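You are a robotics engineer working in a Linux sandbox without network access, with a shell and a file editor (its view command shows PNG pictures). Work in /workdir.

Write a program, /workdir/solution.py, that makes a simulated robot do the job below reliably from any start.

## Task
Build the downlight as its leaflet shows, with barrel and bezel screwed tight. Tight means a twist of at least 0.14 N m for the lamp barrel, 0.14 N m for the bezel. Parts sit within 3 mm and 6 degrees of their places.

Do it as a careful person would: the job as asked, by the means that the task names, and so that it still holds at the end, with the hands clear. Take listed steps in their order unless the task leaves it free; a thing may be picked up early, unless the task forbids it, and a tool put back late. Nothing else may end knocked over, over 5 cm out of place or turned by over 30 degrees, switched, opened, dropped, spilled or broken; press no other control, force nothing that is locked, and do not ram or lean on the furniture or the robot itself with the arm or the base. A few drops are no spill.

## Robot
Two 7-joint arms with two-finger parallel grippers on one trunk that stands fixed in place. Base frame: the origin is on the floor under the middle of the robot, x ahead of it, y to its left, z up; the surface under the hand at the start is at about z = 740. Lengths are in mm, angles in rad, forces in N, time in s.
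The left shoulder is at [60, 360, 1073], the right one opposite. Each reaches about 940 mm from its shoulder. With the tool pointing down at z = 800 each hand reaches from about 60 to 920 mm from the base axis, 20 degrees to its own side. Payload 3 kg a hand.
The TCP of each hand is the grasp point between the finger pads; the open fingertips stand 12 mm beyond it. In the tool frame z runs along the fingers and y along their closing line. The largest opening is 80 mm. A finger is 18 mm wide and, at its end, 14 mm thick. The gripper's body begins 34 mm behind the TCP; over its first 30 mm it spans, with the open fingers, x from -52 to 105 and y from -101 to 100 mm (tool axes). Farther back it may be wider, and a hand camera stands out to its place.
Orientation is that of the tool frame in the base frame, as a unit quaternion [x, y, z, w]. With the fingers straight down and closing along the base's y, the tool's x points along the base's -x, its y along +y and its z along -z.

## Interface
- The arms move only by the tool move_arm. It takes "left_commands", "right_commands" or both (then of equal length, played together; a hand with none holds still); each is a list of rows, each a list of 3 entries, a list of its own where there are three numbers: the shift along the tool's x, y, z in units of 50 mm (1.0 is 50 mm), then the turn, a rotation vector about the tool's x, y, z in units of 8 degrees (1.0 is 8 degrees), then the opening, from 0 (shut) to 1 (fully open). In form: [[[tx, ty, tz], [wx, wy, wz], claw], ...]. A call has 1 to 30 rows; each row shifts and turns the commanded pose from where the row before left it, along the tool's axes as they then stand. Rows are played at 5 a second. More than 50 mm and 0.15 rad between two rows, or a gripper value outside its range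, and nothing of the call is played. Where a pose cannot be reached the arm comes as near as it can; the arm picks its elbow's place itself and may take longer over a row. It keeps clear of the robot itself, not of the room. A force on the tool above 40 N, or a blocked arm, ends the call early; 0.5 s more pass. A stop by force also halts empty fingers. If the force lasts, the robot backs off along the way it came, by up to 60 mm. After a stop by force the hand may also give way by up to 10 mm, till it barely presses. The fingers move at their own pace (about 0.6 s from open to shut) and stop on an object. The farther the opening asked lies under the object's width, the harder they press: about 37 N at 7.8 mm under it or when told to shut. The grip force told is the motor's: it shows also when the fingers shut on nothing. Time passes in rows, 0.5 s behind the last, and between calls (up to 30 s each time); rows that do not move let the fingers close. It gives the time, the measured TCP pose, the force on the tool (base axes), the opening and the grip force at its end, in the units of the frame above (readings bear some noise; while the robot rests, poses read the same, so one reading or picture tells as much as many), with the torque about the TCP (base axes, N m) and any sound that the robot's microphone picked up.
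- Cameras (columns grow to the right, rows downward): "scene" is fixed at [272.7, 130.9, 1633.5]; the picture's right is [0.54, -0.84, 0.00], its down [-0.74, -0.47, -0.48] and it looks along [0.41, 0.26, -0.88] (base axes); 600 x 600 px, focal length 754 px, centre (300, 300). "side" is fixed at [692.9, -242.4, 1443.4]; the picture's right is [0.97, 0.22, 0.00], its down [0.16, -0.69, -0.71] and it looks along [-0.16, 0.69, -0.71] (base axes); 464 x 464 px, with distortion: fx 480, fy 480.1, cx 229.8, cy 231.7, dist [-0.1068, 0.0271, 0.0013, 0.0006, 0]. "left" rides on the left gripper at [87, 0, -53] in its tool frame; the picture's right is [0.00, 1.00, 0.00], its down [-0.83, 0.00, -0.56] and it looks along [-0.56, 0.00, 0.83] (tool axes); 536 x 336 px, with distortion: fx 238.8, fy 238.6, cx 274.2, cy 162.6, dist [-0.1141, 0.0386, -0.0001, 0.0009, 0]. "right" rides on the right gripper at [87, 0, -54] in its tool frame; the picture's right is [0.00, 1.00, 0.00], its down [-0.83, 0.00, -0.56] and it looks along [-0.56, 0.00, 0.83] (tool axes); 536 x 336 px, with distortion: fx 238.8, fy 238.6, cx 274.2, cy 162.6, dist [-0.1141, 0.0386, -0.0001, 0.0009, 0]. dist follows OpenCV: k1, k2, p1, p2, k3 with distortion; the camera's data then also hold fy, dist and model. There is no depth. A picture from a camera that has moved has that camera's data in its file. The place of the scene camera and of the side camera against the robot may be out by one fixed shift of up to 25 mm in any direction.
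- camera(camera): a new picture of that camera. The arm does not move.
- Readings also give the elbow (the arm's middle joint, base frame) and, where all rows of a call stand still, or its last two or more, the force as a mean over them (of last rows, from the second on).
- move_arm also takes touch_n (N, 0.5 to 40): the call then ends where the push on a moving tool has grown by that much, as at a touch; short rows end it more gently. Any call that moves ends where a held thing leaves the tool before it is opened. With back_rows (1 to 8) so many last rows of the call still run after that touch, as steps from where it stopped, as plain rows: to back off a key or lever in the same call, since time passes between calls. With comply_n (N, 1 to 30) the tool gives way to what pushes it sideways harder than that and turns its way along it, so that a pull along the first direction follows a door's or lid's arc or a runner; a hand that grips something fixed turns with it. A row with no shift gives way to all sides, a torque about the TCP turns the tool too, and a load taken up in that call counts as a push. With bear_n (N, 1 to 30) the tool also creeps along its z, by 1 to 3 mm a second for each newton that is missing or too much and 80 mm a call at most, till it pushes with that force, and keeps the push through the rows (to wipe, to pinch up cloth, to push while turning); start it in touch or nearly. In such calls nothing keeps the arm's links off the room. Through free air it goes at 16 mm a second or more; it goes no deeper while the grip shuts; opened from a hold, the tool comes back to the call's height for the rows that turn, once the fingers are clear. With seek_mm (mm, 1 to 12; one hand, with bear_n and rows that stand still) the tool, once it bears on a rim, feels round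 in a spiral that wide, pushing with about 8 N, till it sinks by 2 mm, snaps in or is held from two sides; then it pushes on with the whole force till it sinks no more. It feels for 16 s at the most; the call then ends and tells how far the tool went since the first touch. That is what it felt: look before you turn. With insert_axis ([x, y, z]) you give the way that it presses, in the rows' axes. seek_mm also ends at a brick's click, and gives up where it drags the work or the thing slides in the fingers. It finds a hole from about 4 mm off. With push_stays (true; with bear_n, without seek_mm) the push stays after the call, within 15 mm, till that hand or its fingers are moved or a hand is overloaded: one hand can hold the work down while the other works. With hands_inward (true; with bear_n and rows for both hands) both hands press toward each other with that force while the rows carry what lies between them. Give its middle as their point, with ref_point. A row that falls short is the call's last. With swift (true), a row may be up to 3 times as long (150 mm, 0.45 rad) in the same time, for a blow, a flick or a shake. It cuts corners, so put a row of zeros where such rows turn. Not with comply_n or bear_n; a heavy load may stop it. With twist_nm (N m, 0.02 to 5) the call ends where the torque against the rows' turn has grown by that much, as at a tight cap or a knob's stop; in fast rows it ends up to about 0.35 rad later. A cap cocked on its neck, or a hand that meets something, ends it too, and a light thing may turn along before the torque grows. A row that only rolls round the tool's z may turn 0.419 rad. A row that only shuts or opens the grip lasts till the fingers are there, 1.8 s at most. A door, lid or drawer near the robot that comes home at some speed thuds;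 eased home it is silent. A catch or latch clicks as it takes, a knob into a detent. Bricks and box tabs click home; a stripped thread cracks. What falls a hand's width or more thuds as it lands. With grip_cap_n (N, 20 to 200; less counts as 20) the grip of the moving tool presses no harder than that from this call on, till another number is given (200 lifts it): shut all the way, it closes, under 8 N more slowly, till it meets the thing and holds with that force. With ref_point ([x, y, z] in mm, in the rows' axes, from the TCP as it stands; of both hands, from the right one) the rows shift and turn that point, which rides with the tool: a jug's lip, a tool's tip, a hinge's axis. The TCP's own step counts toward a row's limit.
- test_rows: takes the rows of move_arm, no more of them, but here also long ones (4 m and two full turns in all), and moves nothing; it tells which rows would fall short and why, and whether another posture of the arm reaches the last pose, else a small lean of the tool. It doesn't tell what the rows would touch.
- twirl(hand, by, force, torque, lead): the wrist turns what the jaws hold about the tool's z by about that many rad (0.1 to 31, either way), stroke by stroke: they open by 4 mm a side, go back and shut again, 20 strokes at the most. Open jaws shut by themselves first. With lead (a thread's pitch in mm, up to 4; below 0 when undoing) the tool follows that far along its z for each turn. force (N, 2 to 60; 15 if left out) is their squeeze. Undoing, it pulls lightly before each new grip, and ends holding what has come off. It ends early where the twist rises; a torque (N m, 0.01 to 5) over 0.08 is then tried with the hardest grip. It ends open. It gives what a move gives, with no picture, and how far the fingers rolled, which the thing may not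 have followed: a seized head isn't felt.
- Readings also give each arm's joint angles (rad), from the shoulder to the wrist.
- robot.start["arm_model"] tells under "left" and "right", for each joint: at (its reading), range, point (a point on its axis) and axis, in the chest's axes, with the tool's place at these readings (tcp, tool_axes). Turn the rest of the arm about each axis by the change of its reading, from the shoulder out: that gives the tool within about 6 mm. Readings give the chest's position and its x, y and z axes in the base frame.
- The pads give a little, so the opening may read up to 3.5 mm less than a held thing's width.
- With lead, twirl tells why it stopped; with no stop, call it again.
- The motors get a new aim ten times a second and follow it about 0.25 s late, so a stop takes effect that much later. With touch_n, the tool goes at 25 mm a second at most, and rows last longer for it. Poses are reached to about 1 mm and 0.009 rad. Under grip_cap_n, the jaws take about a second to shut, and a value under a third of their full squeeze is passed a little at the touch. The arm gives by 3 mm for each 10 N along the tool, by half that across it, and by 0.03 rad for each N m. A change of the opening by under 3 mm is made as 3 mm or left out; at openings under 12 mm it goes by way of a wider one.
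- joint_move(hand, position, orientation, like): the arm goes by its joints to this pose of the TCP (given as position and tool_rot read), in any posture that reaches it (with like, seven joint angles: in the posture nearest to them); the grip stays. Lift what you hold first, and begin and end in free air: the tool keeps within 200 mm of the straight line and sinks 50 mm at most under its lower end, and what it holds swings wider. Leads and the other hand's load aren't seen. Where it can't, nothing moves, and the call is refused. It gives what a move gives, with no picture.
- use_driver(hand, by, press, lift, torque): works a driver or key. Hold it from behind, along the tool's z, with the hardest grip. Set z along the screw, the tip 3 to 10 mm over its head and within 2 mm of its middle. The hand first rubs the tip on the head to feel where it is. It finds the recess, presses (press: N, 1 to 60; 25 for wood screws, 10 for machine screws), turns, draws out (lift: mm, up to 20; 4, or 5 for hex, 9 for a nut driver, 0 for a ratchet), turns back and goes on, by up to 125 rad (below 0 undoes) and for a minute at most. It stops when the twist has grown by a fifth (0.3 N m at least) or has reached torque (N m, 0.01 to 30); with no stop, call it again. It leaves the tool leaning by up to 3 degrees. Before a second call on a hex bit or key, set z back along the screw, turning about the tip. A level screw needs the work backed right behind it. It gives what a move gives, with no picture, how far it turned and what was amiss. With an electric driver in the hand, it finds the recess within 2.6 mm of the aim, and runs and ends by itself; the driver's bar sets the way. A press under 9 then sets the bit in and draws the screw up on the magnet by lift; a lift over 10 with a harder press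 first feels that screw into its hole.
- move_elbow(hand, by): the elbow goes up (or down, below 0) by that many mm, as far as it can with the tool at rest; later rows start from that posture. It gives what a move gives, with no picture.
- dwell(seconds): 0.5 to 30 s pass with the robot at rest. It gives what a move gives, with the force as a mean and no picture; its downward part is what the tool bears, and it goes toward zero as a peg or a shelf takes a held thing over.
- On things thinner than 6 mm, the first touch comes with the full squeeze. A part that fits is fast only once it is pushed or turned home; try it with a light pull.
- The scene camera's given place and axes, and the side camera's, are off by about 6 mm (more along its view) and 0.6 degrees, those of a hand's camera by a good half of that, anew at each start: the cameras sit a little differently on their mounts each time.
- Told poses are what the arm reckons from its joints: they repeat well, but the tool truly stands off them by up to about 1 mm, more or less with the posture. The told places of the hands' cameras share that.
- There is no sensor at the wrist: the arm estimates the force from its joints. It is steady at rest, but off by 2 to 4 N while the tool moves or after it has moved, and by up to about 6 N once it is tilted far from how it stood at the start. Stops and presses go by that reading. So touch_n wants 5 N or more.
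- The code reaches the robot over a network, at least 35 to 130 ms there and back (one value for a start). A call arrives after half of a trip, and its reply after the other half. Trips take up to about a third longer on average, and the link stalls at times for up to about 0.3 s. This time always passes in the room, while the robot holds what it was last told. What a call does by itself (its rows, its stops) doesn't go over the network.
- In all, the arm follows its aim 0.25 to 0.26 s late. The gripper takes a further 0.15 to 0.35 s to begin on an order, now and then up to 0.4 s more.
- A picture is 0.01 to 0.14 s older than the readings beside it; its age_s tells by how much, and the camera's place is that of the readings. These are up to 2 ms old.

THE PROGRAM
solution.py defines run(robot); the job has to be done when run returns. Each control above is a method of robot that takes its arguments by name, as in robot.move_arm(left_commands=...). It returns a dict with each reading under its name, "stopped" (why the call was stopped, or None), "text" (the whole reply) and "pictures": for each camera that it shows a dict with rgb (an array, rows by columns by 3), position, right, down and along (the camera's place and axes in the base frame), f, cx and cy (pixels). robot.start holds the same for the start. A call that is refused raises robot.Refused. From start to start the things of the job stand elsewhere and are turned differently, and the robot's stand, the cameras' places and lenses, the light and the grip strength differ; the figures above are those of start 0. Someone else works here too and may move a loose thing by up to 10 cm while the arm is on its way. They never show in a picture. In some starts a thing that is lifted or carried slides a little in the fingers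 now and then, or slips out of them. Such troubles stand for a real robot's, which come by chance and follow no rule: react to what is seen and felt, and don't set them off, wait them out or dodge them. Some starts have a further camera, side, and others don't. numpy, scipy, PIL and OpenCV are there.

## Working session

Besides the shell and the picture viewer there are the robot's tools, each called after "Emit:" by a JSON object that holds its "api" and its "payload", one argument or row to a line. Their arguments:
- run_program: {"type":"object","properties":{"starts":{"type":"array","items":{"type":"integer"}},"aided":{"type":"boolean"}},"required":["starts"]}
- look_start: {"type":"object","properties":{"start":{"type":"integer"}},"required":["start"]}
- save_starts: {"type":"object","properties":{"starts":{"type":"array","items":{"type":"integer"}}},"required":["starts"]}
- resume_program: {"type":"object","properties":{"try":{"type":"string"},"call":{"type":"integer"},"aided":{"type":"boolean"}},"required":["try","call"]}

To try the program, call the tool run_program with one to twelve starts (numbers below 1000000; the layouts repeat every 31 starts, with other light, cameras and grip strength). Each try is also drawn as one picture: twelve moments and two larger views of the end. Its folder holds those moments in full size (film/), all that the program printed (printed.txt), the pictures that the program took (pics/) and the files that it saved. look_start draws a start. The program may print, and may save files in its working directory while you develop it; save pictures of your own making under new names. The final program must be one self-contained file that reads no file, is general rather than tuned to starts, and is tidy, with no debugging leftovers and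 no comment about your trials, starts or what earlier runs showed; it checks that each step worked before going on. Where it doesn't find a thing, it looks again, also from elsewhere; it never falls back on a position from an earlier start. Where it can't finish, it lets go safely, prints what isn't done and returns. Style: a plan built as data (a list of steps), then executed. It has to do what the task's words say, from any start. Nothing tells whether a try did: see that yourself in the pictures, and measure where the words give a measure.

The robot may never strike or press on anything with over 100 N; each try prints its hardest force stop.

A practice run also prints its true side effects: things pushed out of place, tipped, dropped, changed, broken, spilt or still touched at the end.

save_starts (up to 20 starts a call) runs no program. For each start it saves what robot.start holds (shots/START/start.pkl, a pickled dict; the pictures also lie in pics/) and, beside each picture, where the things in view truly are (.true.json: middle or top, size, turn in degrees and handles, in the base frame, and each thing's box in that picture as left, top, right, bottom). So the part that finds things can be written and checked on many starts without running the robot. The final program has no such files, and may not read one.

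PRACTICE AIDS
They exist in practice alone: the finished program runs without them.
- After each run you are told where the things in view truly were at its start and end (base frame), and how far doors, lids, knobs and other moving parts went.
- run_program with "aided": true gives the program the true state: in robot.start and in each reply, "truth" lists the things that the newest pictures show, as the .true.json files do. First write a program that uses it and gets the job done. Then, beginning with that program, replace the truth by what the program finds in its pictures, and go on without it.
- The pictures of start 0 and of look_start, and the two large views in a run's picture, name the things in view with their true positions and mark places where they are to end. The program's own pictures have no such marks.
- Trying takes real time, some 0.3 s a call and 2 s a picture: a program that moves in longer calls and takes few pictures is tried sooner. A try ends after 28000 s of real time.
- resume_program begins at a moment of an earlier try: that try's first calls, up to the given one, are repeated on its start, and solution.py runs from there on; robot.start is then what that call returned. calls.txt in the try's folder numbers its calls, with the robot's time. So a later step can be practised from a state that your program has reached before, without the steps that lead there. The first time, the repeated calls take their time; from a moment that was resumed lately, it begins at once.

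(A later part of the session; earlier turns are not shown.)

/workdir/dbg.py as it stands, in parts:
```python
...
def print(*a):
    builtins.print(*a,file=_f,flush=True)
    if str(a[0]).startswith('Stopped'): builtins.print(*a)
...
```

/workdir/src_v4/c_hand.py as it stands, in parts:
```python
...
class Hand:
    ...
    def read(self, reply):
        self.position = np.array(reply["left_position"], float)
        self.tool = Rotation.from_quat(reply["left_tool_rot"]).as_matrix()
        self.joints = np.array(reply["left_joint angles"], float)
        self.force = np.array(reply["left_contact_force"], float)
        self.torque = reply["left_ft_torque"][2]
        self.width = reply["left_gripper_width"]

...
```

```bash
cd /workdir && cat src/e_view.py src/f_find.py src/g_eye.py
```

```text
class View:
    """A picture of the hand's camera.

    mount holds how that camera is off its told place: a shift (mm) and a turn (0.01 rad) along its own axes."""

    def __init__(self, picture, opening, mount):
        self.mount = mount
        self.place = np.array(picture["position"], float)
        self.axes = Rotation.from_matrix(np.array([picture[key] for key in ("right", "down", "along")]).T).as_matrix()
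        self.focal = np.array([picture["f"], picture.get("fy", picture["f"])])
        self.centre = np.array([picture["cx"], picture["cy"]])
        self.distortion = picture.get("dist", np.zeros(5))
        self.rgb = picture["rgb"].astype(np.float32)
        red, green, blue = np.log(cv2.GaussianBlur(self.rgb, (0, 0), 0.6) + 6).transpose(2, 0, 1)
        self.tones = np.dstack([(red + green + blue) / 3, red - blue, green - (red + blue) / 2])
        self.clear = np.ones(red.shape, np.float32)
        self.clear[[0, -1]] = self.clear[:, [0, -1]] = 0
        for side in (-1, 1):
            for low, high in ((0, 1), (1, 2), (2, 3)):
                self.hide([(x, side * (opening / 2 + y), z) for z, *ys in FINGER_OUTLINE[[low, high]] for y in ys
                           for x in (-12, 12)])

    def hide(self, corners):
        """Marks what a solid with these corners in the tool frame covers."""
        pixels = self.pixels((np.array(corners, float) - CAMERA) @ CAMERA_AXES)
        cv2.fillConvexPoly(self.clear, cv2.convexHull(pixels.round().astype(np.int32)), 0)

    def pixels(self, seen):
        depth = np.maximum(seen[..., 2], 0.55 * np.hypot(seen[..., 0], seen[..., 1]) + 1e-6)
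        x, y = seen[..., 0] / depth, seen[..., 1] / depth
        k1, k2, p1, p2, k3 = self.distortion
        r = x * x + y * y
        gain = 1 + r * (k1 + r * (k2 + r * k3))
        bent = [x * gain + 2 * p1 * x * y + p2 * (r + 2 * x * x), y * gain + p1 * (r + 2 * y * y) + 2 * p2 * x * y]
        return np.stack(bent, -1) * self.focal + self.centre

    def project(self, points):
        seen = (points - self.place) @ self.axes - self.mount[:3]
        return self.pixels(seen @ cv2.Rodrigues(self.mount[3:] / 100)[0])

    def sample(self, image, pixels, smooth=cv2.INTER_LINEAR):
        return cv2.remap(image, pixels.astype(np.float32), None, smooth)

    def at(self, points):
        """Lightness, warmth and greenness at a grid of points, and where they can be seen."""
        pixels = self.project(points)
        return self.sample(self.tones, pixels), self.sample(self.clear, pixels) > 0.99


def grid(centre, span, pitch, height):
    steps = np.arange(-span, span + pitch / 2, pitch)
    x, y = np.meshgrid(centre[0] + steps, centre[1] + steps, indexing="ij")
    return np.dstack([x, y, np.full_like(x, TABLE + height)])


def likeness(view, part, points, table):
    """How well the part's top fits round each point of a level grid: near 1 where it stands, NaN where unseen."""
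    pitch = points[1, 0, 0] - points[0, 0, 0]
    tones, seen = view.at(points)
    steps = np.arange(-int(34 / pitch), int(34 / pitch) + 1) * pitch
    x, y = np.meshgrid(steps, steps, indexing="ij")
    radius, angle = np.hypot(x, y), np.arctan2(y, x)

    def mean(image, weight, sign=1.0):
        return cv2.filter2D(image, -1, (sign * weight / weight.sum()).astype(np.float32))

    down, across = (cv2.Sobel(tones, -1, *way) / (8 * pitch) for way in ((0, 1), (1, 0)))
    energy = (down ** 2 + across ** 2).sum(-1) + 0.02 ** 2
    rims = sum(np.exp(-(radius - rim) ** 2 / 2) for rim in part.rims)
    score = (mean(seen * (down ** 2 - across ** 2).sum(-1) / energy, rims, np.cos(2 * angle))
             + mean(seen * 2 * (down * across).sum(-1) / energy, rims, np.sin(2 * angle)))
    if part.rings and seen.any():
        light = np.where(seen, tones[..., 0], np.median(tones[seen, 0]))
        light -= cv2.medianBlur((light * 45).astype(np.uint8), int(50 / pitch) * 2 + 1) / np.float32(45)
        for (inner, outer), *limits in part.rings:
            ring = (radius >= inner) & (radius <= outer)
            for image, (low, high), weight in zip((light, tones[..., 1] - table[1]), limits, (2, 5)):
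                value = mean(image, ring)
                score -= weight * np.abs(value - value.clip(low, high))
    slope = apart(points, view.place) / (view.place[2] - points[..., 2])
    return np.where((mean(seen.astype(np.float32), rims) > 0.9) & (slope < 1.2), score, np.nan)


def silhouette(view, corners):
    """Points along the outline of a convex solid, and which way is outward there in the picture."""
    pixels = view.project(corners)
    first = cv2.convexHull(pixels.astype(np.float32), returnPoints=False)[:, 0]
    second = np.roll(first, -1)
    side = pixels[second] - pixels[first]
    length = np.linalg.norm(side, axis=1)
    along = np.arange(0.5, length.sum(), 1.5)
    k = np.searchsorted(length.cumsum(), along)
    back = (length.cumsum()[k] - along) / length[k]
    points = corners[second[k]] + back[:, None] * (corners[first[k]] - corners[second[k]])
    return points, side[k, ::-1] * [1, -1] / length[k, None]


def steepest(view, edge, pixels, outward, reach):
    """Where the picture changes most across an outline, and how much (0 where no edge is seen)."""
    steps = np.arange(-reach - 0.5, reach + 0.6, 0.25)
    line = pixels[:, None] + steps[:, None] * outward[:, None]
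    colour = view.sample(view.rgb, line, cv2.INTER_CUBIC)
    change = 4 * ndimage.gaussian_filter1d(colour, 2, axis=1, order=1)[:, 2:-2]
    rise = edge.contrast * change.mean(-1) if edge.contrast else np.sqrt((change ** 2).mean(-1))
    peak = rise.argmax(1).clip(1, rise.shape[1] - 2)
    before, best, after = (rise[np.arange(len(peak)), peak + k] for k in (-1, 0, 1))
    offset = steps[peak + 2] + (0.125 * (before - after) / np.minimum(before - 2 * best + after, -1e-6)).clip(-1, 1)
    good = (best > 2.5) & (best >= np.maximum(before, after)) & (view.sample(view.clear, line).min(1) > 0.99)
    return pixels + offset[:, None] * outward, best * good


def sight(view, edge, top, yaw=0.0):
    """Fits an outline from this first guess. Returns its top's centre, its yaw and the share of it that fits."""
    for reach in (3.0, 2.0, 1.5):
        points, outward = map(np.concatenate, zip(*(silhouette(view, top + turned(solid, yaw)) for solid in edge.solids)))
        if edge.cover is not None:
            hull = cv2.convexHull(view.project(top + edge.cover).astype(np.float32))
            bare = [cv2.pointPolygonTest(hull, pixel, True) < -1 for pixel in view.project(points).tolist()]
            points, outward = points[bare], outward[bare]
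        if len(points) < 12:
            return top, yaw, 0.0
        found, strength = steepest(view, edge, view.project(points), outward, reach)
        weight = np.sqrt(strength.clip(0, 15) / 15)

        def misses(change):
            moved = view.project(top + np.r_[change[:2], 0] + turned(points - top, change[2]))
            return np.r_[(((moved - found) * outward).sum(1) + change[3]) * weight, change / edge.slack]

        fit = least_squares(misses, np.zeros(4), loss="cauchy", f_scale=0.25)
        top, yaw = top + np.r_[fit.x[:2], 0], yaw + fit.x[2]
    return top, yaw, np.mean((strength > 0) & (np.abs(fit.fun[:-4]) < 0.5))


def adjust(groups, mount=None):
    """Places things from where they were sighted, and the camera on its mount too if that is given.

    A group is a thing's expected top and its sightings, each a view and a pixel."""
    tops = np.array([top for top, _ in groups])

    def misses(values):
        shifts, prior = values[:tops.size].reshape(-1, 3), []
        if mount is not None:
            mount[:] = values[tops.size:]
            prior = mount / [15, 15, 15, 2, 2, 2]
        seen = [view.project(top) - pixel for top, (_, sightings) in zip(tops + shifts, groups)
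                for view, pixel in sightings]
        return np.r_[np.ravel(seen), 0.25 * shifts[:, 2], prior]

    first = np.r_[np.zeros(tops.size), [] if mount is None else mount]
    fit = least_squares(misses, first, loss="soft_l1", f_scale=0.4)
    misses(fit.x)
    return tops + fit.x[:tops.size].reshape(-1, 3)


def paddles(view, points, table):
    """The orange paddles that are wholly seen on a level grid, each as the points that it covers."""
    tones, seen = view.at(points)
    _, warm, green = (tones - table).transpose(2, 0, 1)
    labels, count = ndimage.label(seen & (warm / 2 - green > 0.42) & (warm / 2 + green > 0.1))
    cut = labels[ndimage.binary_dilation(~seen, iterations=2, border_value=1)]
    cell = (points[1, 0, 0] - points[0, 0, 0]) ** 2
    patches = [points[labels == label] for label in range(1, count + 1) if label not in cut]
    return [patch for patch in patches if 100 < len(patch) * cell < 650]


def overlap(one, other):
    """How far the hulls of two sets of pixels are the same, from 0 to 1."""
    one, other = (cv2.convexHull(pixels.astype(np.float32)) for pixels in (one, other))
    return 2 * cv2.intersectConvexConvex(one, other)[0] / (cv2.contourArea(one) + cv2.contourArea(other))


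def clip_pose(views, paddle, table):
    """The yaw and the lie that best explain the outline of a clip's paddle and the grey of its steel."""
    poses = list(product(range(-180, 180, 3), LIES))
    axes = Rotation.from_euler("ZYX", [(yaw, lie.tilt, lie.roll) for yaw, lie in poses], degrees=True).as_matrix()
    corners, steel = (paddle + np.einsum("nij,kj->nki", axes, shape) for shape in (PADDLE, STEEL))
    score = -len(views) / 20 * np.abs([paddle[2] - TABLE - lie.height for _, lie in poses])
    for view in views:
        for patch in paddles(view, grid(paddle, 22, 0.5, paddle[2] - TABLE), table):
            outline = cv2.convexHull(view.project(patch).astype(np.float32))
            score += [3 * overlap(outline, pixels) for pixels in view.project(corners)]
        tones, seen = view.at(steel)
        light, warm, _ = (tones - table).transpose(2, 0, 1)
        score += (seen * (light > -1) * (-warm / 0.15).clip(0, 1)).mean(1)
    print("   lies", paddle, score.reshape(-1, 5).max(0) / len(views), poses[score.argmax()])  #DBG
    return poses[score.argmax()]


def drum_pose(views, part, guess, table):
    """The place, the yaw and the lie in which a round part that is not upright best covers what hides the table."""
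    weights = [view.clear * (2 * ndimage.binary_fill_holes(~is_bare(view.tones - table)) - 1) for view in views]

    def misfit(values, corners):
        total = 0
        for view, weight in zip(views, weights):
            pixels = view.project(at_height(values, 0) + turned(corners, 5 * values[2])).round().astype(np.int32)
            total -= (weight * cv2.fillConvexPoly(np.zeros(weight.shape, np.uint8), cv2.convexHull(pixels), 1)).sum()
        return total

    shapes = {UPSIDE_DOWN: drum(part.radius, 0, part.top),
              ON_ITS_SIDE: drum(part.radius, -part.top / 2, part.top / 2)[:, ::-1] + part.radius * UP}
    fits = []
    for lie, yaw in product(shapes, range(0, 180, 30)):
        simplex = np.r_[guess[:2], yaw / 5] + 5 * np.eye(4, 3)
        options = {"initial_simplex": simplex, "xatol": 0.5, "fatol": 20}
        fits.append((minimize(misfit, simplex[0], (shapes[lie],), "Nelder-Mead", options=options), lie))
    best, lie = min(fits, key=lambda fit: fit[0].fun)
    return at_height(best.x, part.top), 5 * best.x[2], lie


def sharpness(views, top, radius):
    """How much the pictures change across a circle round a part's top."""
    ring = top + np.multiply.outer([radius - 0.25, radius + 0.25], SPOKES)
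    return np.mean([np.median(np.linalg.norm(np.subtract(*view.at(ring)[0]), axis=-1)) for view in views])


def clip_yaw(views, paddle, table):
    """Which way the paddle of a clip in its brown holder points: away from the holder."""
    yaws = np.arange(-180, 180, 1.0)
    plate = block(np.arange(-102, 9, 3), np.arange(-21, 22, 3), [0])
    points = at_height(paddle, 5) + np.array([turned(plate, yaw) for yaw in yaws])
    score = np.zeros(len(yaws))
    for view in views:
        tones, seen = view.at(points)
        score += (seen * ((tones[..., 1] - table[1]).clip(0.1, 0.3) - 0.15)).sum(1)
    return yaws[ndimage.gaussian_filter1d(score, 2, mode="wrap").argmax()]


def holes_yaw(view, top):
    """The line through the LED module's two dark holes."""
    angles = np.arange(0, 360, 2)
    tones, _ = view.at(top + np.multiply.outer([11, 12, 13], [heading(angle) for angle in angles]))
    light = tones[..., 0].mean(0)
    dark = (np.median(light) - light - 0.08).clip(0)
    return np.angle((dark ** 2 * np.exp(2j * np.radians(angles))).sum(), deg=True) / 2


def pockets_yaw(views, top, guesses):
    """The line through the heat sink's two pockets."""
    yaws, shares = np.array([sight(view, POCKETS, top, guess)[1:] for view in views for guess in guesses]).T
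    votes = (np.abs(wrap(yaws[:, None] - yaws, 180)) < 2) * shares ** 6 + 1e-12
    best = votes.sum(1).argmax()
    return yaws[best] + np.average(wrap(yaws - yaws[best], 180), weights=votes[best])


def edge_pattern(tones):
    """The directions of the edges in a patch, whatever their strength and sign."""
    down, across = (cv2.Sobel(tones, -1, *way) / 8 for way in ((0, 1), (1, 0)))
    energy = (down ** 2 + across ** 2).sum(-1) + 0.015 ** 2
    pattern = np.array([(down ** 2 - across ** 2).sum(-1), 2 * (down * across).sum(-1)]) / energy
    return pattern - pattern.mean((1, 2), keepdims=True)


def slide(before, now, face):
    """How far a held part has slid down between two pictures. face is a grid over its top in the first one."""
    first = edge_pattern(before.sample(before.tones, before.project(face)))
    drops = np.arange(-2, 14, 0.2)
    score = np.array([(first * edge_pattern(now.sample(now.tones, before.project(face - drop * UP)))).sum()
                      for drop in drops])
    print("    slide", round(drops[score.argmax()], 1), round(score.max() / (first ** 2).sum(), 2), round(score[abs(drops - drops[score.argmax()]) > 1.5].max() / score.max(), 2))  #DBG
    return drops[score.argmax()]


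@dataclass
class Place:
    """Where the centre of a part's top is, and how the part is turned."""
    top: np.ndarray
    yaw: float = 0.0
    lie: Lie = LEVEL   # None for a part that may have fallen and has yet to be examined

    def settled(self):
        """Whether a clip is as high as its lie would have it."""
        return abs(self.top[2] - TABLE - self.lie.height) < 3

    def level_pitch(self, yaw, pitch):
        """The hand's pitch at which the part is level, once gripped at this yaw and pitch."""
        return pitch + self.lie.tilt * np.cos(np.radians(yaw - self.yaw))


class Eye:
    """Takes pictures with the hand's camera and finds parts in them."""

    def __init__(self, hand):
        self.hand = hand
        self.mount = np.zeros(6)
        self.shift = np.zeros(3)
        self.table = None

    def look(self):
        view = View(self.hand.robot.camera(camera="left")["pictures"]["left"], self.hand.width, self.mount)
        view.tcp, view.place = self.hand.position, view.place - self.shift
        if self.hand.hold:
            view.hide(self.hand.hold.corners)
        if self.table is None:
            tones, seen = view.at(grid((580, 320), 100, 4, 0))
            self.table = np.median(tones[seen], 0)
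        return view

    def align(self, views):
        """Takes out the fixed shift between the told places of the camera and of the TCP."""
        terms = np.concatenate([np.c_[view.axes, np.eye(3)] for view in views] + [[0.3 * np.eye(6)[5]]])
        levers = np.concatenate([view.place - view.tcp for view in views] + [[0]])
        shift = np.linalg.lstsq(terms, levers, rcond=None)[0][3:]
        self.shift = self.shift + shift
        for view in views:
            view.place = view.place - shift

    def sightings(self, views, part, guess, span):
        """Each view that shows the part within span of the guess, with the pixel of its top's centre."""
        points = grid(guess, span + 52, 1.5, guess[2] - TABLE)
        found = []
        for view in views:
            score = np.nan_to_num(likeness(view, part, points, self.table), nan=-1) * (apart(points, guess) < span)
            if score.max() > 0.15:
                top, _, share = sight(view, part.edge, points.reshape(-1, 3)[score.argmax()])
                if share > max(0.4, 0.9 - score.max()):
                    found.append((view, view.project(top)))
            print("     sight", part.name, round(score.max(), 2), (round(share, 2), top) if score.max() > .15 else None)  #DBG
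        return found

    def locate(self, views, part, guess, span=15):
        """The centre of the part's top near the guess, or None."""
        if part in CLIPS:
            points = grid(guess, span + 20, 0.4, guess[2] - TABLE)
            found = [(view, view.project(patch.mean(0))) for view in views
                     for patch in paddles(view, points, self.table) if apart(patch.mean(0), guess) < span]
        else:
            found = self.sightings(views, part, guess, span)
        return adjust([(guess, found)])[0] if found else None

    def place_of(self, views, part, guess):
        """Where a part near the guess is and how it lies, or None."""
        if part in CLIPS:
            paddle = self.locate(views, part, guess, 22)
            return None if paddle is None else Place(paddle, *clip_pose(views, paddle, self.table))
        found = self.sightings(views, part, guess, 22)
        top = adjust([(guess, found)])[0]
        foot_up = part.foot and sharpness(views, top, part.foot[0]) > 1.5 * sharpness(views, top, part.foot[1])
        print("   upright?", len(found), len(views), top - guess, [round(sharpness(views, top, r), 3) for r in part.foot])  #DBG
        if len(found) > len(views) / 2 and abs(top[2] - guess[2]) < 2 and not foot_up:
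            return Place(at_height(top, part.top))
        return Place(*drum_pose(views, part, top, self.table))

    def search(self, views, part, room, taken):
        """Where on the table the views agree best on the part, away from the taken places, or None."""
        points = room.area(350, 1.5, part.top)
        scores = np.array([likeness(view, part, points, self.table) for view in views])
        seen = np.isfinite(scores)
        peaks = ndimage.maximum_filter(np.nan_to_num(scores, nan=-9), (1, 9, 9))
        agreed = ndimage.uniform_filter((peaks * seen).sum(0) / (seen.sum(0) + 0.3), 5) * room.on_table(points)
        for place in taken:
            agreed[apart(points, place) < 35] = 0
        print("   search", part.name, round(agreed.max(), 2), points.reshape(-1, 3)[agreed.argmax()])  #DBG
        return points.reshape(-1, 3)[agreed.argmax()] if agreed.max() > 0.4 else None

    def search_stray(self, views, room):
        """Where something that the room does not know of hides the table, or None."""
        points = room.area(350, 3, 14)
        looks = [view.at(points) for view in views]
        hidden = sum(seen & ~is_bare(tones - self.table) for tones, seen in looks)
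        share = hidden / (sum(seen for _, seen in looks) + 0.3) * room.on_table(points)
        for name in room.posts:
            share[share > 0] *= room.gap(points[share > 0], [name]) > 3
        bulk = ndimage.gaussian_filter(share ** 2, 3.5)
        print("   stray", round(bulk.max(), 2), points.reshape(-1, 3)[bulk.argmax()])  #DBG
        return points.reshape(-1, 3)[bulk.argmax()] if bulk.max() > 0.45 else None

    def search_paddles(self, views, room):
        """The middles of the paddles on the table, those that most views agree on first."""
        points = room.area(350, 1.5, 15)
        seen = [(view, patch.mean(0)) for view in views for patch in paddles(view, points, self.table)]
        seen, found = [(view, spot) for view, spot in seen if room.on_table(spot)], []
        while seen:
            guesses = [view.place + (spot - view.place) * (view.place[2] - TABLE - height) / (view.place[2] - spot[2])
                       for view, spot in seen for height in (15, 5, 25, 10, 20, 30)]
            near = np.array([[np.linalg.norm(view.project(guess) - view.project(spot)) for view, spot in seen]
                             for guess in guesses])
            best = (8 - near).clip(0).sum(1).argmax()
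            agreeing = [(view, view.project(spot)) for (view, spot), miss in zip(seen, near[best]) if miss < 8]
            found.append(adjust([(guesses[best], agreeing)])[0])
            print("   paddle at", found[-1], len(agreeing))  #DBG
            seen = [sighting for sighting, miss in zip(seen, near[best]) if miss >= 8]
        return found
```

```bash
cd /workdir && cat src/h_scout.py; cat ed.py; cat sm2.sh
```

```text
# ---------------------------------------------------------------- where things are

# Places to look the table over from: mm from the leaflet, mm from the wall, yaw.
CORNERS = ((120, 170, -60), (120, 400, 60), (310, 400, 60), (310, 170, -60))
SIDES = ((200, 150, -90), (210, 290, 0), (200, 480, 90))


class Scout:
    """Keeps track of the loose parts and of the lamp, which is the heat sink with all that is on it."""

    def __init__(self, hand):
        self.hand, self.pilot, self.eye = hand, Pilot(hand), Eye(hand)
        self.room = self.pilot.room
        self.places = {}                         # of the parts on the table
        self.to_fit = [*CLIPS, *(part for part in ROUND if part is not SINK)]
        self.lifted = None                       # the last part picked up, which may have fallen over
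        self.offered = None                      # the last part brought to the lamp, which may be on it
        self.lamp, self.crown = Place(np.zeros(3)), SINK
        self.gauged = np.zeros(3)                # where the lamp stood when its yaw was measured
        self.filled = []                         # the sides of the heat sink that have their clip
        self.views, self.groups = [], []         # of the last survey
        self.calibrated = False

    def explore(self):
        """Finds the bounds of the table and everything on it."""
        self.hand.park_other()
        views = []
        for station, pitch in (([602, 300, 1047], -34), ([680, 300, 1047], -12)):
            self.pilot.travel(station, [0, pitch, -0.5])
            views.append(self.eye.look())
        self.room.chart(views, self.eye.table)
        views += self.overview(CORNERS)
        self.room.chart(views, self.eye.table)
        self.survey(views)
        self.room.chart(self.views, self.eye.table)
        print("room", self.room.wall, self.room.back, self.room.front)  #DBG

    def tour(self, stations, postures):
        """Takes a picture at each of the stations in each of the postures."""
        views = []
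        for posture in postures:
            for station in stations(*posture[:2]):
                self.pilot.travel(station, posture)
                views.append(self.eye.look())
        return views

    def overview(self, spots):
        views = []
        for back, wall, yaw in spots:
            def stations(yaw, pitch):
                return [[self.room.back - back, self.room.wall - wall, TABLE + 300] - attitude(yaw, pitch) @ CAMERA]

            views += self.tour(stations, self.pilot.postures(stations, [yaw, yaw / 2, 0], [-25], 80, near=yaw)[:1])
        return views

    def three_sides(self, stations):
        """A posture each for the stations from the right, the front and the left, as far as there is room."""
        return [posture for yaw in (-95, 0, 95)
                for posture in self.pilot.postures(stations, yaw + YAWS[9:16], [0, -15], 80, near=yaw)[:1]]

    def survey(self, views=()):
        """Finds the lamp and all loose parts, looking again from elsewhere if one is missing."""
        views = list(views) or self.overview(CORNERS)
        try:
            self.pick_out(views)
        except Lost as trouble:
            print("   again:", trouble)  #DBG
            self.pick_out(views + self.overview(SIDES))

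    def pick_out(self, views):
        """Finds the lamp and all loose parts in these views."""
        eye, held = self.eye, self.hand.hold and self.hand.hold.part
        tops, taken = {}, []
        if len(self.filled) == 2:
            pairs = list(combinations(eye.search_paddles(views, self.room), 2))
            if not pairs:
                raise Lost("the lamp is not to be seen")
            pair = min(pairs, key=lambda two: abs(apart(*two) - 2 * PADDLE_REACH))
            self.lamp.top = at_height(np.mean(pair, 0), self.crown.top)
            taken.append(self.lamp.top)
        for part in sorted(ROUND, key=lambda part: part is self.lifted):
            if part is not held and (part in self.to_fit or part is SINK and not taken):
                top = eye.search(views, part, self.room, [*taken, *tops.values()])
                if top is not None:
                    tops[part] = top
                elif part is not self.lifted or part is SINK:
                    raise Lost(f"the {part.name} is not to be seen")
        self.views, self.groups = views, [(top, eye.sightings(views, part, top, 15)) for part, top in tops.items()]
        adjusted = adjust(self.groups, None if self.calibrated else eye.mount) if tops else []
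        self.places = {part: Place(at_height(top, part.top)) for part, top in zip(tops, adjusted)}
        if SINK in tops:
            self.lamp.top = self.places.pop(SINK).top
        found = eye.search_paddles(views, self.room)
        self.follow_paddles([paddle for paddle in found if paddle[2] > TABLE + PADDLE_HEIGHT - 4], 10)
        clips = [clip for clip in CLIPS if clip in self.to_fit and clip is not held]
        loose = [paddle for paddle in found if all(np.linalg.norm(paddle - self.pocket(side)) > 12 for side in self.filled)]
        if len(loose) < len(clips):
            raise Lost("a clip is not to be seen")
        for clip, paddle in zip(clips, sorted(loose[:len(clips)], key=lambda paddle: -abs(paddle[2] - TABLE - LEVEL.height))):
            self.places[clip] = Place(paddle, 0, None)
            if abs(paddle[2] - TABLE - clip.top) < 4:
                yaw = clip_yaw(views, paddle, eye.table)
                self.places[clip] = Place(at_height(paddle, clip.top), yaw)
                self.room.posts["holder"] = posts(paddle, yaw, range(-89, 0, 21), 26, 16)
        self.mark()
        if self.lifted in ROUND and self.lifted in self.to_fit and not held:
            self.trace(views, self.lifted)
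        print("survey", {part.name: (place.top, place.yaw) for part, place in self.places.items()}, self.lamp)  #DBG

    def trace(self, views, part):
        """Finds a round part that has left the hand, whichever way up it is, unless it may be on the lamp."""
        spot = self.places[part].top if part in self.places else self.eye.search_stray(views, self.room)
        if spot is not None:
            self.places[part] = Place(at_height(spot, part.top), 0, None)
            self.mark()
        elif part is not self.offered:
            raise Lost(f"the {part.name} is not to be seen")

    def follow_paddles(self, found, slack):
        """Takes the lamp's yaw from the paddles that belong to it. Returns how far it has turned clockwise."""
        lamp = self.lamp
        ends = [end for end in found if abs(apart(end, lamp.top) - PADDLE_REACH) < slack]
        if not ends or not self.filled:
            return 0.0
        period = 360 / len(self.filled)
        turn = np.mean([wrap(lamp.yaw + self.filled[0] - bearing(end - lamp.top) - 60, period) + 60 for end in ends])
        lamp.yaw -= turn
        return turn

    def calibrate(self):
        """Looks at one part from three sides to learn how the camera sits on the hand."""
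        def stations(yaw, _):
            return [top + 90 * UP + 40 * heading(yaw), top + 60 * UP]

        choices = []
        for part in (SINK, LED, LENS, BEZEL):
            top = self.places.get(part, self.lamp).top
            choices.append((part, top, self.three_sides(stations)))
            if len(choices[-1][2]) == 3:
                break
        part, top, postures = max(choices, key=lambda choice: len(choice[2]))
        views = self.tour(stations, postures)
        self.eye.align(self.views + views)
        sightings = self.eye.sightings(views, part, top, 15)
        top = adjust([(top, 3 * sightings), *self.groups], self.eye.mount)[0]
        print("mount", part.name, self.eye.mount, self.eye.shift, len(views), np.array([np.linalg.norm(view.project(top) - pixel) for view, pixel in sightings]))  #DBG
        if sum(np.linalg.norm(view.project(top) - pixel) < 1.5 for view, pixel in sightings) < 4:
            raise Lost(f"the {part.name} is not where it was")
        self.calibrated = True
        self.pick_out(self.views)

    def examine(self, part):
        """Looks at a part from three sides to see how it lies."""
        def stations(yaw, _):
            return [guess + 75 * UP + 25 * heading(yaw)]

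        guess = self.places[part].top
        views = self.tour(stations, self.three_sides(stations))
        if not views:
            raise Failed(f"the {part.name} is out of reach")
        place = self.eye.place_of(views, part, guess)
        print("examined", part.name, place)  #DBG
        if place is None:
            raise Lost(f"the {part.name} is not where it was")
        self.places[part] = place
        self.mark()

    def pocket(self, side):
        """Where the paddle of the clip on this side of the heat sink belongs."""
        return at_height(self.lamp.top + PADDLE_REACH * heading(self.lamp.yaw + side), PADDLE_HEIGHT)

    def mark(self):
        """Tells the room where the parts are."""
        for name in (*ROUND, *CLIPS, "lamp"):
            self.room.posts.pop(name, None)
        for part, place in self.places.items():
            steps, height = ((0, -18), 23) if part in CLIPS else ((0,), part.top)
            self.room.posts[part] = posts(place.top, place.yaw, steps, part.radius, height)
        lamp, hold = self.lamp, self.hand.hold
        if SINK not in (*self.places, hold and hold.part):
            self.room.posts["lamp"] = np.concatenate([posts(lamp.top, 0, [0], 32, max(46, self.crown.top))] + [
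                posts(lamp.top, lamp.yaw + side, (36, 55), 14, 33) for side in self.filled])

    def find_lamp(self, yaw, crown):
        """Measures where the lamp stands and how it is turned, taking its top to be this crown. Returns the views."""
        hand, lamp = self.hand, self.lamp
        guess = at_height(lamp.top, crown.top)

        def stations(yaw, _):
            steep = guess + 100 * UP + 45 * heading(yaw)
            return [steep] if hand.hold and crown is not SINK else [steep, guess + 75 * UP]

        views = self.tour(stations, [self.pilot.best(stations, yaw + YAWS[6:19], [0, 15], hand.opening, near=yaw)])
        top = self.eye.locate(views, crown, guess)
        print("   lamp", top, None if top is None else top - guess)  #DBG
        if top is None or abs(top[2] - guess[2]) > 5:
            raise Lost(f"the {crown.name} is not where it should be")
        lamp.top, self.crown = at_height(top, crown.top), crown
        known = apart(top, self.gauged) < 5
        if crown is SINK and not (known and hand.hold):
            guesses = lamp.yaw + np.arange(-12, 13, 4) if self.filled or known and self.offered else range(0, 180, 4)
            lamp.yaw += wrap(pockets_yaw(views, top, guesses) - lamp.yaw, 180)
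            self.gauged = top
            print("   yaw", round(lamp.yaw, 1))  #DBG
        self.mark()
        return views

    def across(self):
        """The hand's yaw, near its present one, for looking at the lamp across the line of its pockets."""
        return wrap(self.lamp.yaw + 90 - self.hand.yaw / 2, 180) + self.hand.yaw / 2

    def lookout(self, yaw):
        """Where the hand sees the lamp's top and, however the lamp is turned, one of its paddles."""
        return self.lamp.top + 85 * UP + 15 * heading(yaw)

    def watch(self, posture):
        """Looks at the lamp from above. Returns how far it has turned clockwise since the last look."""
        lamp = self.lamp
        self.pilot.travel(self.lookout(posture[0]), posture, ("lamp",))
        view = self.eye.look()
        top = self.eye.locate([view], self.crown, lamp.top)
        if top is None:
            raise Lost("the lamp is not where it was")
        print("   moved", top - lamp.top)  #DBG
        lamp.top = at_height(top, self.crown.top)
        patches = paddles(view, grid(top, 85, 0.5, PADDLE_HEIGHT), self.eye.table)
        turn = self.follow_paddles([patch.mean(0) for patch in patches], 6)
        print("   turned", round(turn, 1))  #DBG
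        return turn
def sub(p,old,new,cnt=1):
    p='/workdir/src/'+p; s=open(p).read(); assert old in s,(p,old); open(p,'w').write(s.replace(old,new,cnt))
def between(p,a,b,new):
    p='/workdir/src/'+p; s=open(p).read(); i=s.index(a); j=s.index(b,i) if b else len(s); open(p,'w').write(s[:i]+new+s[j:])
#!/bin/bash
# short summary of a run
echo "#### $1"
grep -v '^     sight\|search\|^       \|^survey\|^     pic\|seen\|paddle\|yaw [-0-9.]*$\|grip\|  lamp\|moved\|turned\|^==' runs/$1/out.txt | sed 's/Place(top=array//; s/  */ /g' | awk '/^ feel/{printf "{%s,%s:%s}", $2,$3,$4; next} /^ slide/{ if ($2>0.9||$2<-0.9||$3<0.3) printf "<s%s %s>", $2,$3; next} /^stroke/{printf "%s ", $2; next} /^put/{printf "put "; next} /^take/{printf "\n%s ", $0; next} /^tighten/{printf "T%s:%s/%s ", $2,$3,$5; next} /^screw/{printf "\n%s ", $0; next} {print substr($0,1,170)}'; echo
```

```bash
cd /workdir && cp -r src src_v5 && grep -v '#DBG' -h src/[a-z]_*.py | awk 'length>120{print length": "$0}'; python3 -c "import pyflakes" ; python3 -c "import pycodestyle"; python3 -c "import pylint"; ls runs | tail -12; sed -n 1,12p runs/037*16*/out.txt | cut -c1-200
```

```text
121:               (((0, 16), (-9, -0.55), ANY), ((21, 23), (-0.2, 0.3), (-0.2, -0.07)), ((25, 28), (-0.5, 0), (-0.08, 0.3))),
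122:         points, outward = map(np.concatenate, zip(*(silhouette(view, top + turned(solid, yaw)) for solid in edge.solids)))
124:         loose = [paddle for paddle in found if all(np.linalg.norm(paddle - self.pocket(side)) > 12 for side in self.filled)]
126:         for clip, paddle in zip(clips, sorted(loose[:len(clips)], key=lambda paddle: -abs(paddle[2] - TABLE - LEVEL.height))):
124: REFLECTOR_FIT = Fit(REFLECTOR, 26, 38.9, 66, 53, (-4, 4), lamp_with("reflector", 70, Edge((drum(20, 0, -3.5),), 1), 18, 20))
122:         return self.pilot.postures(lambda _, pitch: approach(top, grip, pitch), yaws, pitches, opening_for(width), spared)
121:         """The posture for picking a part up, if possible one from which it can go on the lamp, and the grip's height."""
121:         for spared, (number, (top, grip, width, yaws, pitches)) in product([(part,), (part, "holder")], enumerate(ways)):
130:                 return [station + step * heading(yaw) for station in approach(spot, LOWEST + 2, pitch)[::2] for step in (-12, 12)]
121:             for posture in self.pilot.postures(stations, yaws, [pitch], hand.width + 12, near=hand.yaw, swing=swing)[:1]:
036_start29
036_start30
037_start1
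037_start16
037_start17
037_start18
037_start19
037_start20
037_start22
037_start23
038_start17
039_start18
== look the table over
   travel gap 10.5 0.0 [ 602.   300.  1047.     0.   -34.    -0.5]
     pic 0 call 7 ('sink', 627, 278, 763, 145, 0)
     pic 1 call 9 ('sink', 627, 278, 763, 145, 0)
     pic 2 call 12 ('sink', 627, 278, 763, 145, 0)
     pic 3 call 16 ('sink', 627, 278, 763, 145, 0)
     pic 4 call 19 ('sink', 627, 278, 763, 145, 0)
     pic 5 call 23 ('sink', 627, 278, 763, 145, 0)
   search LED module 0.87 [481.3 313.5 747.5]
   search lens 0.88 [572.8 483.  752. ]
   search heat sink 0.89 [628.3 277.5 780. ]
   search bezel 0.86 [613.3 163.5 761. ]Traceback (most recent call last):
  File "<string>", line 1, in <module>
    import pyflakes
ModuleNotFoundError: No module named 'pyflakes'
Traceback (most recent call last):
  File "<string>", line 1, in <module>
    import pycodestyle
ModuleNotFoundError: No module named 'pycodestyle'
Traceback (most recent call last):
  File "<string>", line 1, in <module>
    import pylint
ModuleNotFoundError: No module named 'pylint'
```

```bash
cd /workdir && cat > t58.py <<'E'
import re,glob,numpy as np
# last force of each stroke against the push
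out=[]
for f in sorted(glob.glob('runs/03[67]*/out.txt')):
    L=open(f).read().split('\n'); cur=[]
    for l in L:
        m=re.match(r'\s+(0|5|30) ([\d.]+) \[(.*?)\] \[(.*?)\] (\S+)$',l)
        if m: cur.append((int(m[1]),float(m[2]),float(m[4].split()[2])))
        elif cur and not l.startswith('       '):
            out.append((cur[-1][0],cur[-1][1],cur[-1][2],cur[0][2])); cur=[]
o=np.array(out)
for t in (30,5):
    s=o[o[:,0]==t]; print(t,len(s),'depth',s[:,1].min(),s[:,1].max(),'force',s[:,2].min(),s[:,2].max())
E
python3 t58.py
```

```text
30 199 depth 4.0 8.3 force 2.8 14.6
5 22 depth 10.3 15.8 force 20.1 31.6
```

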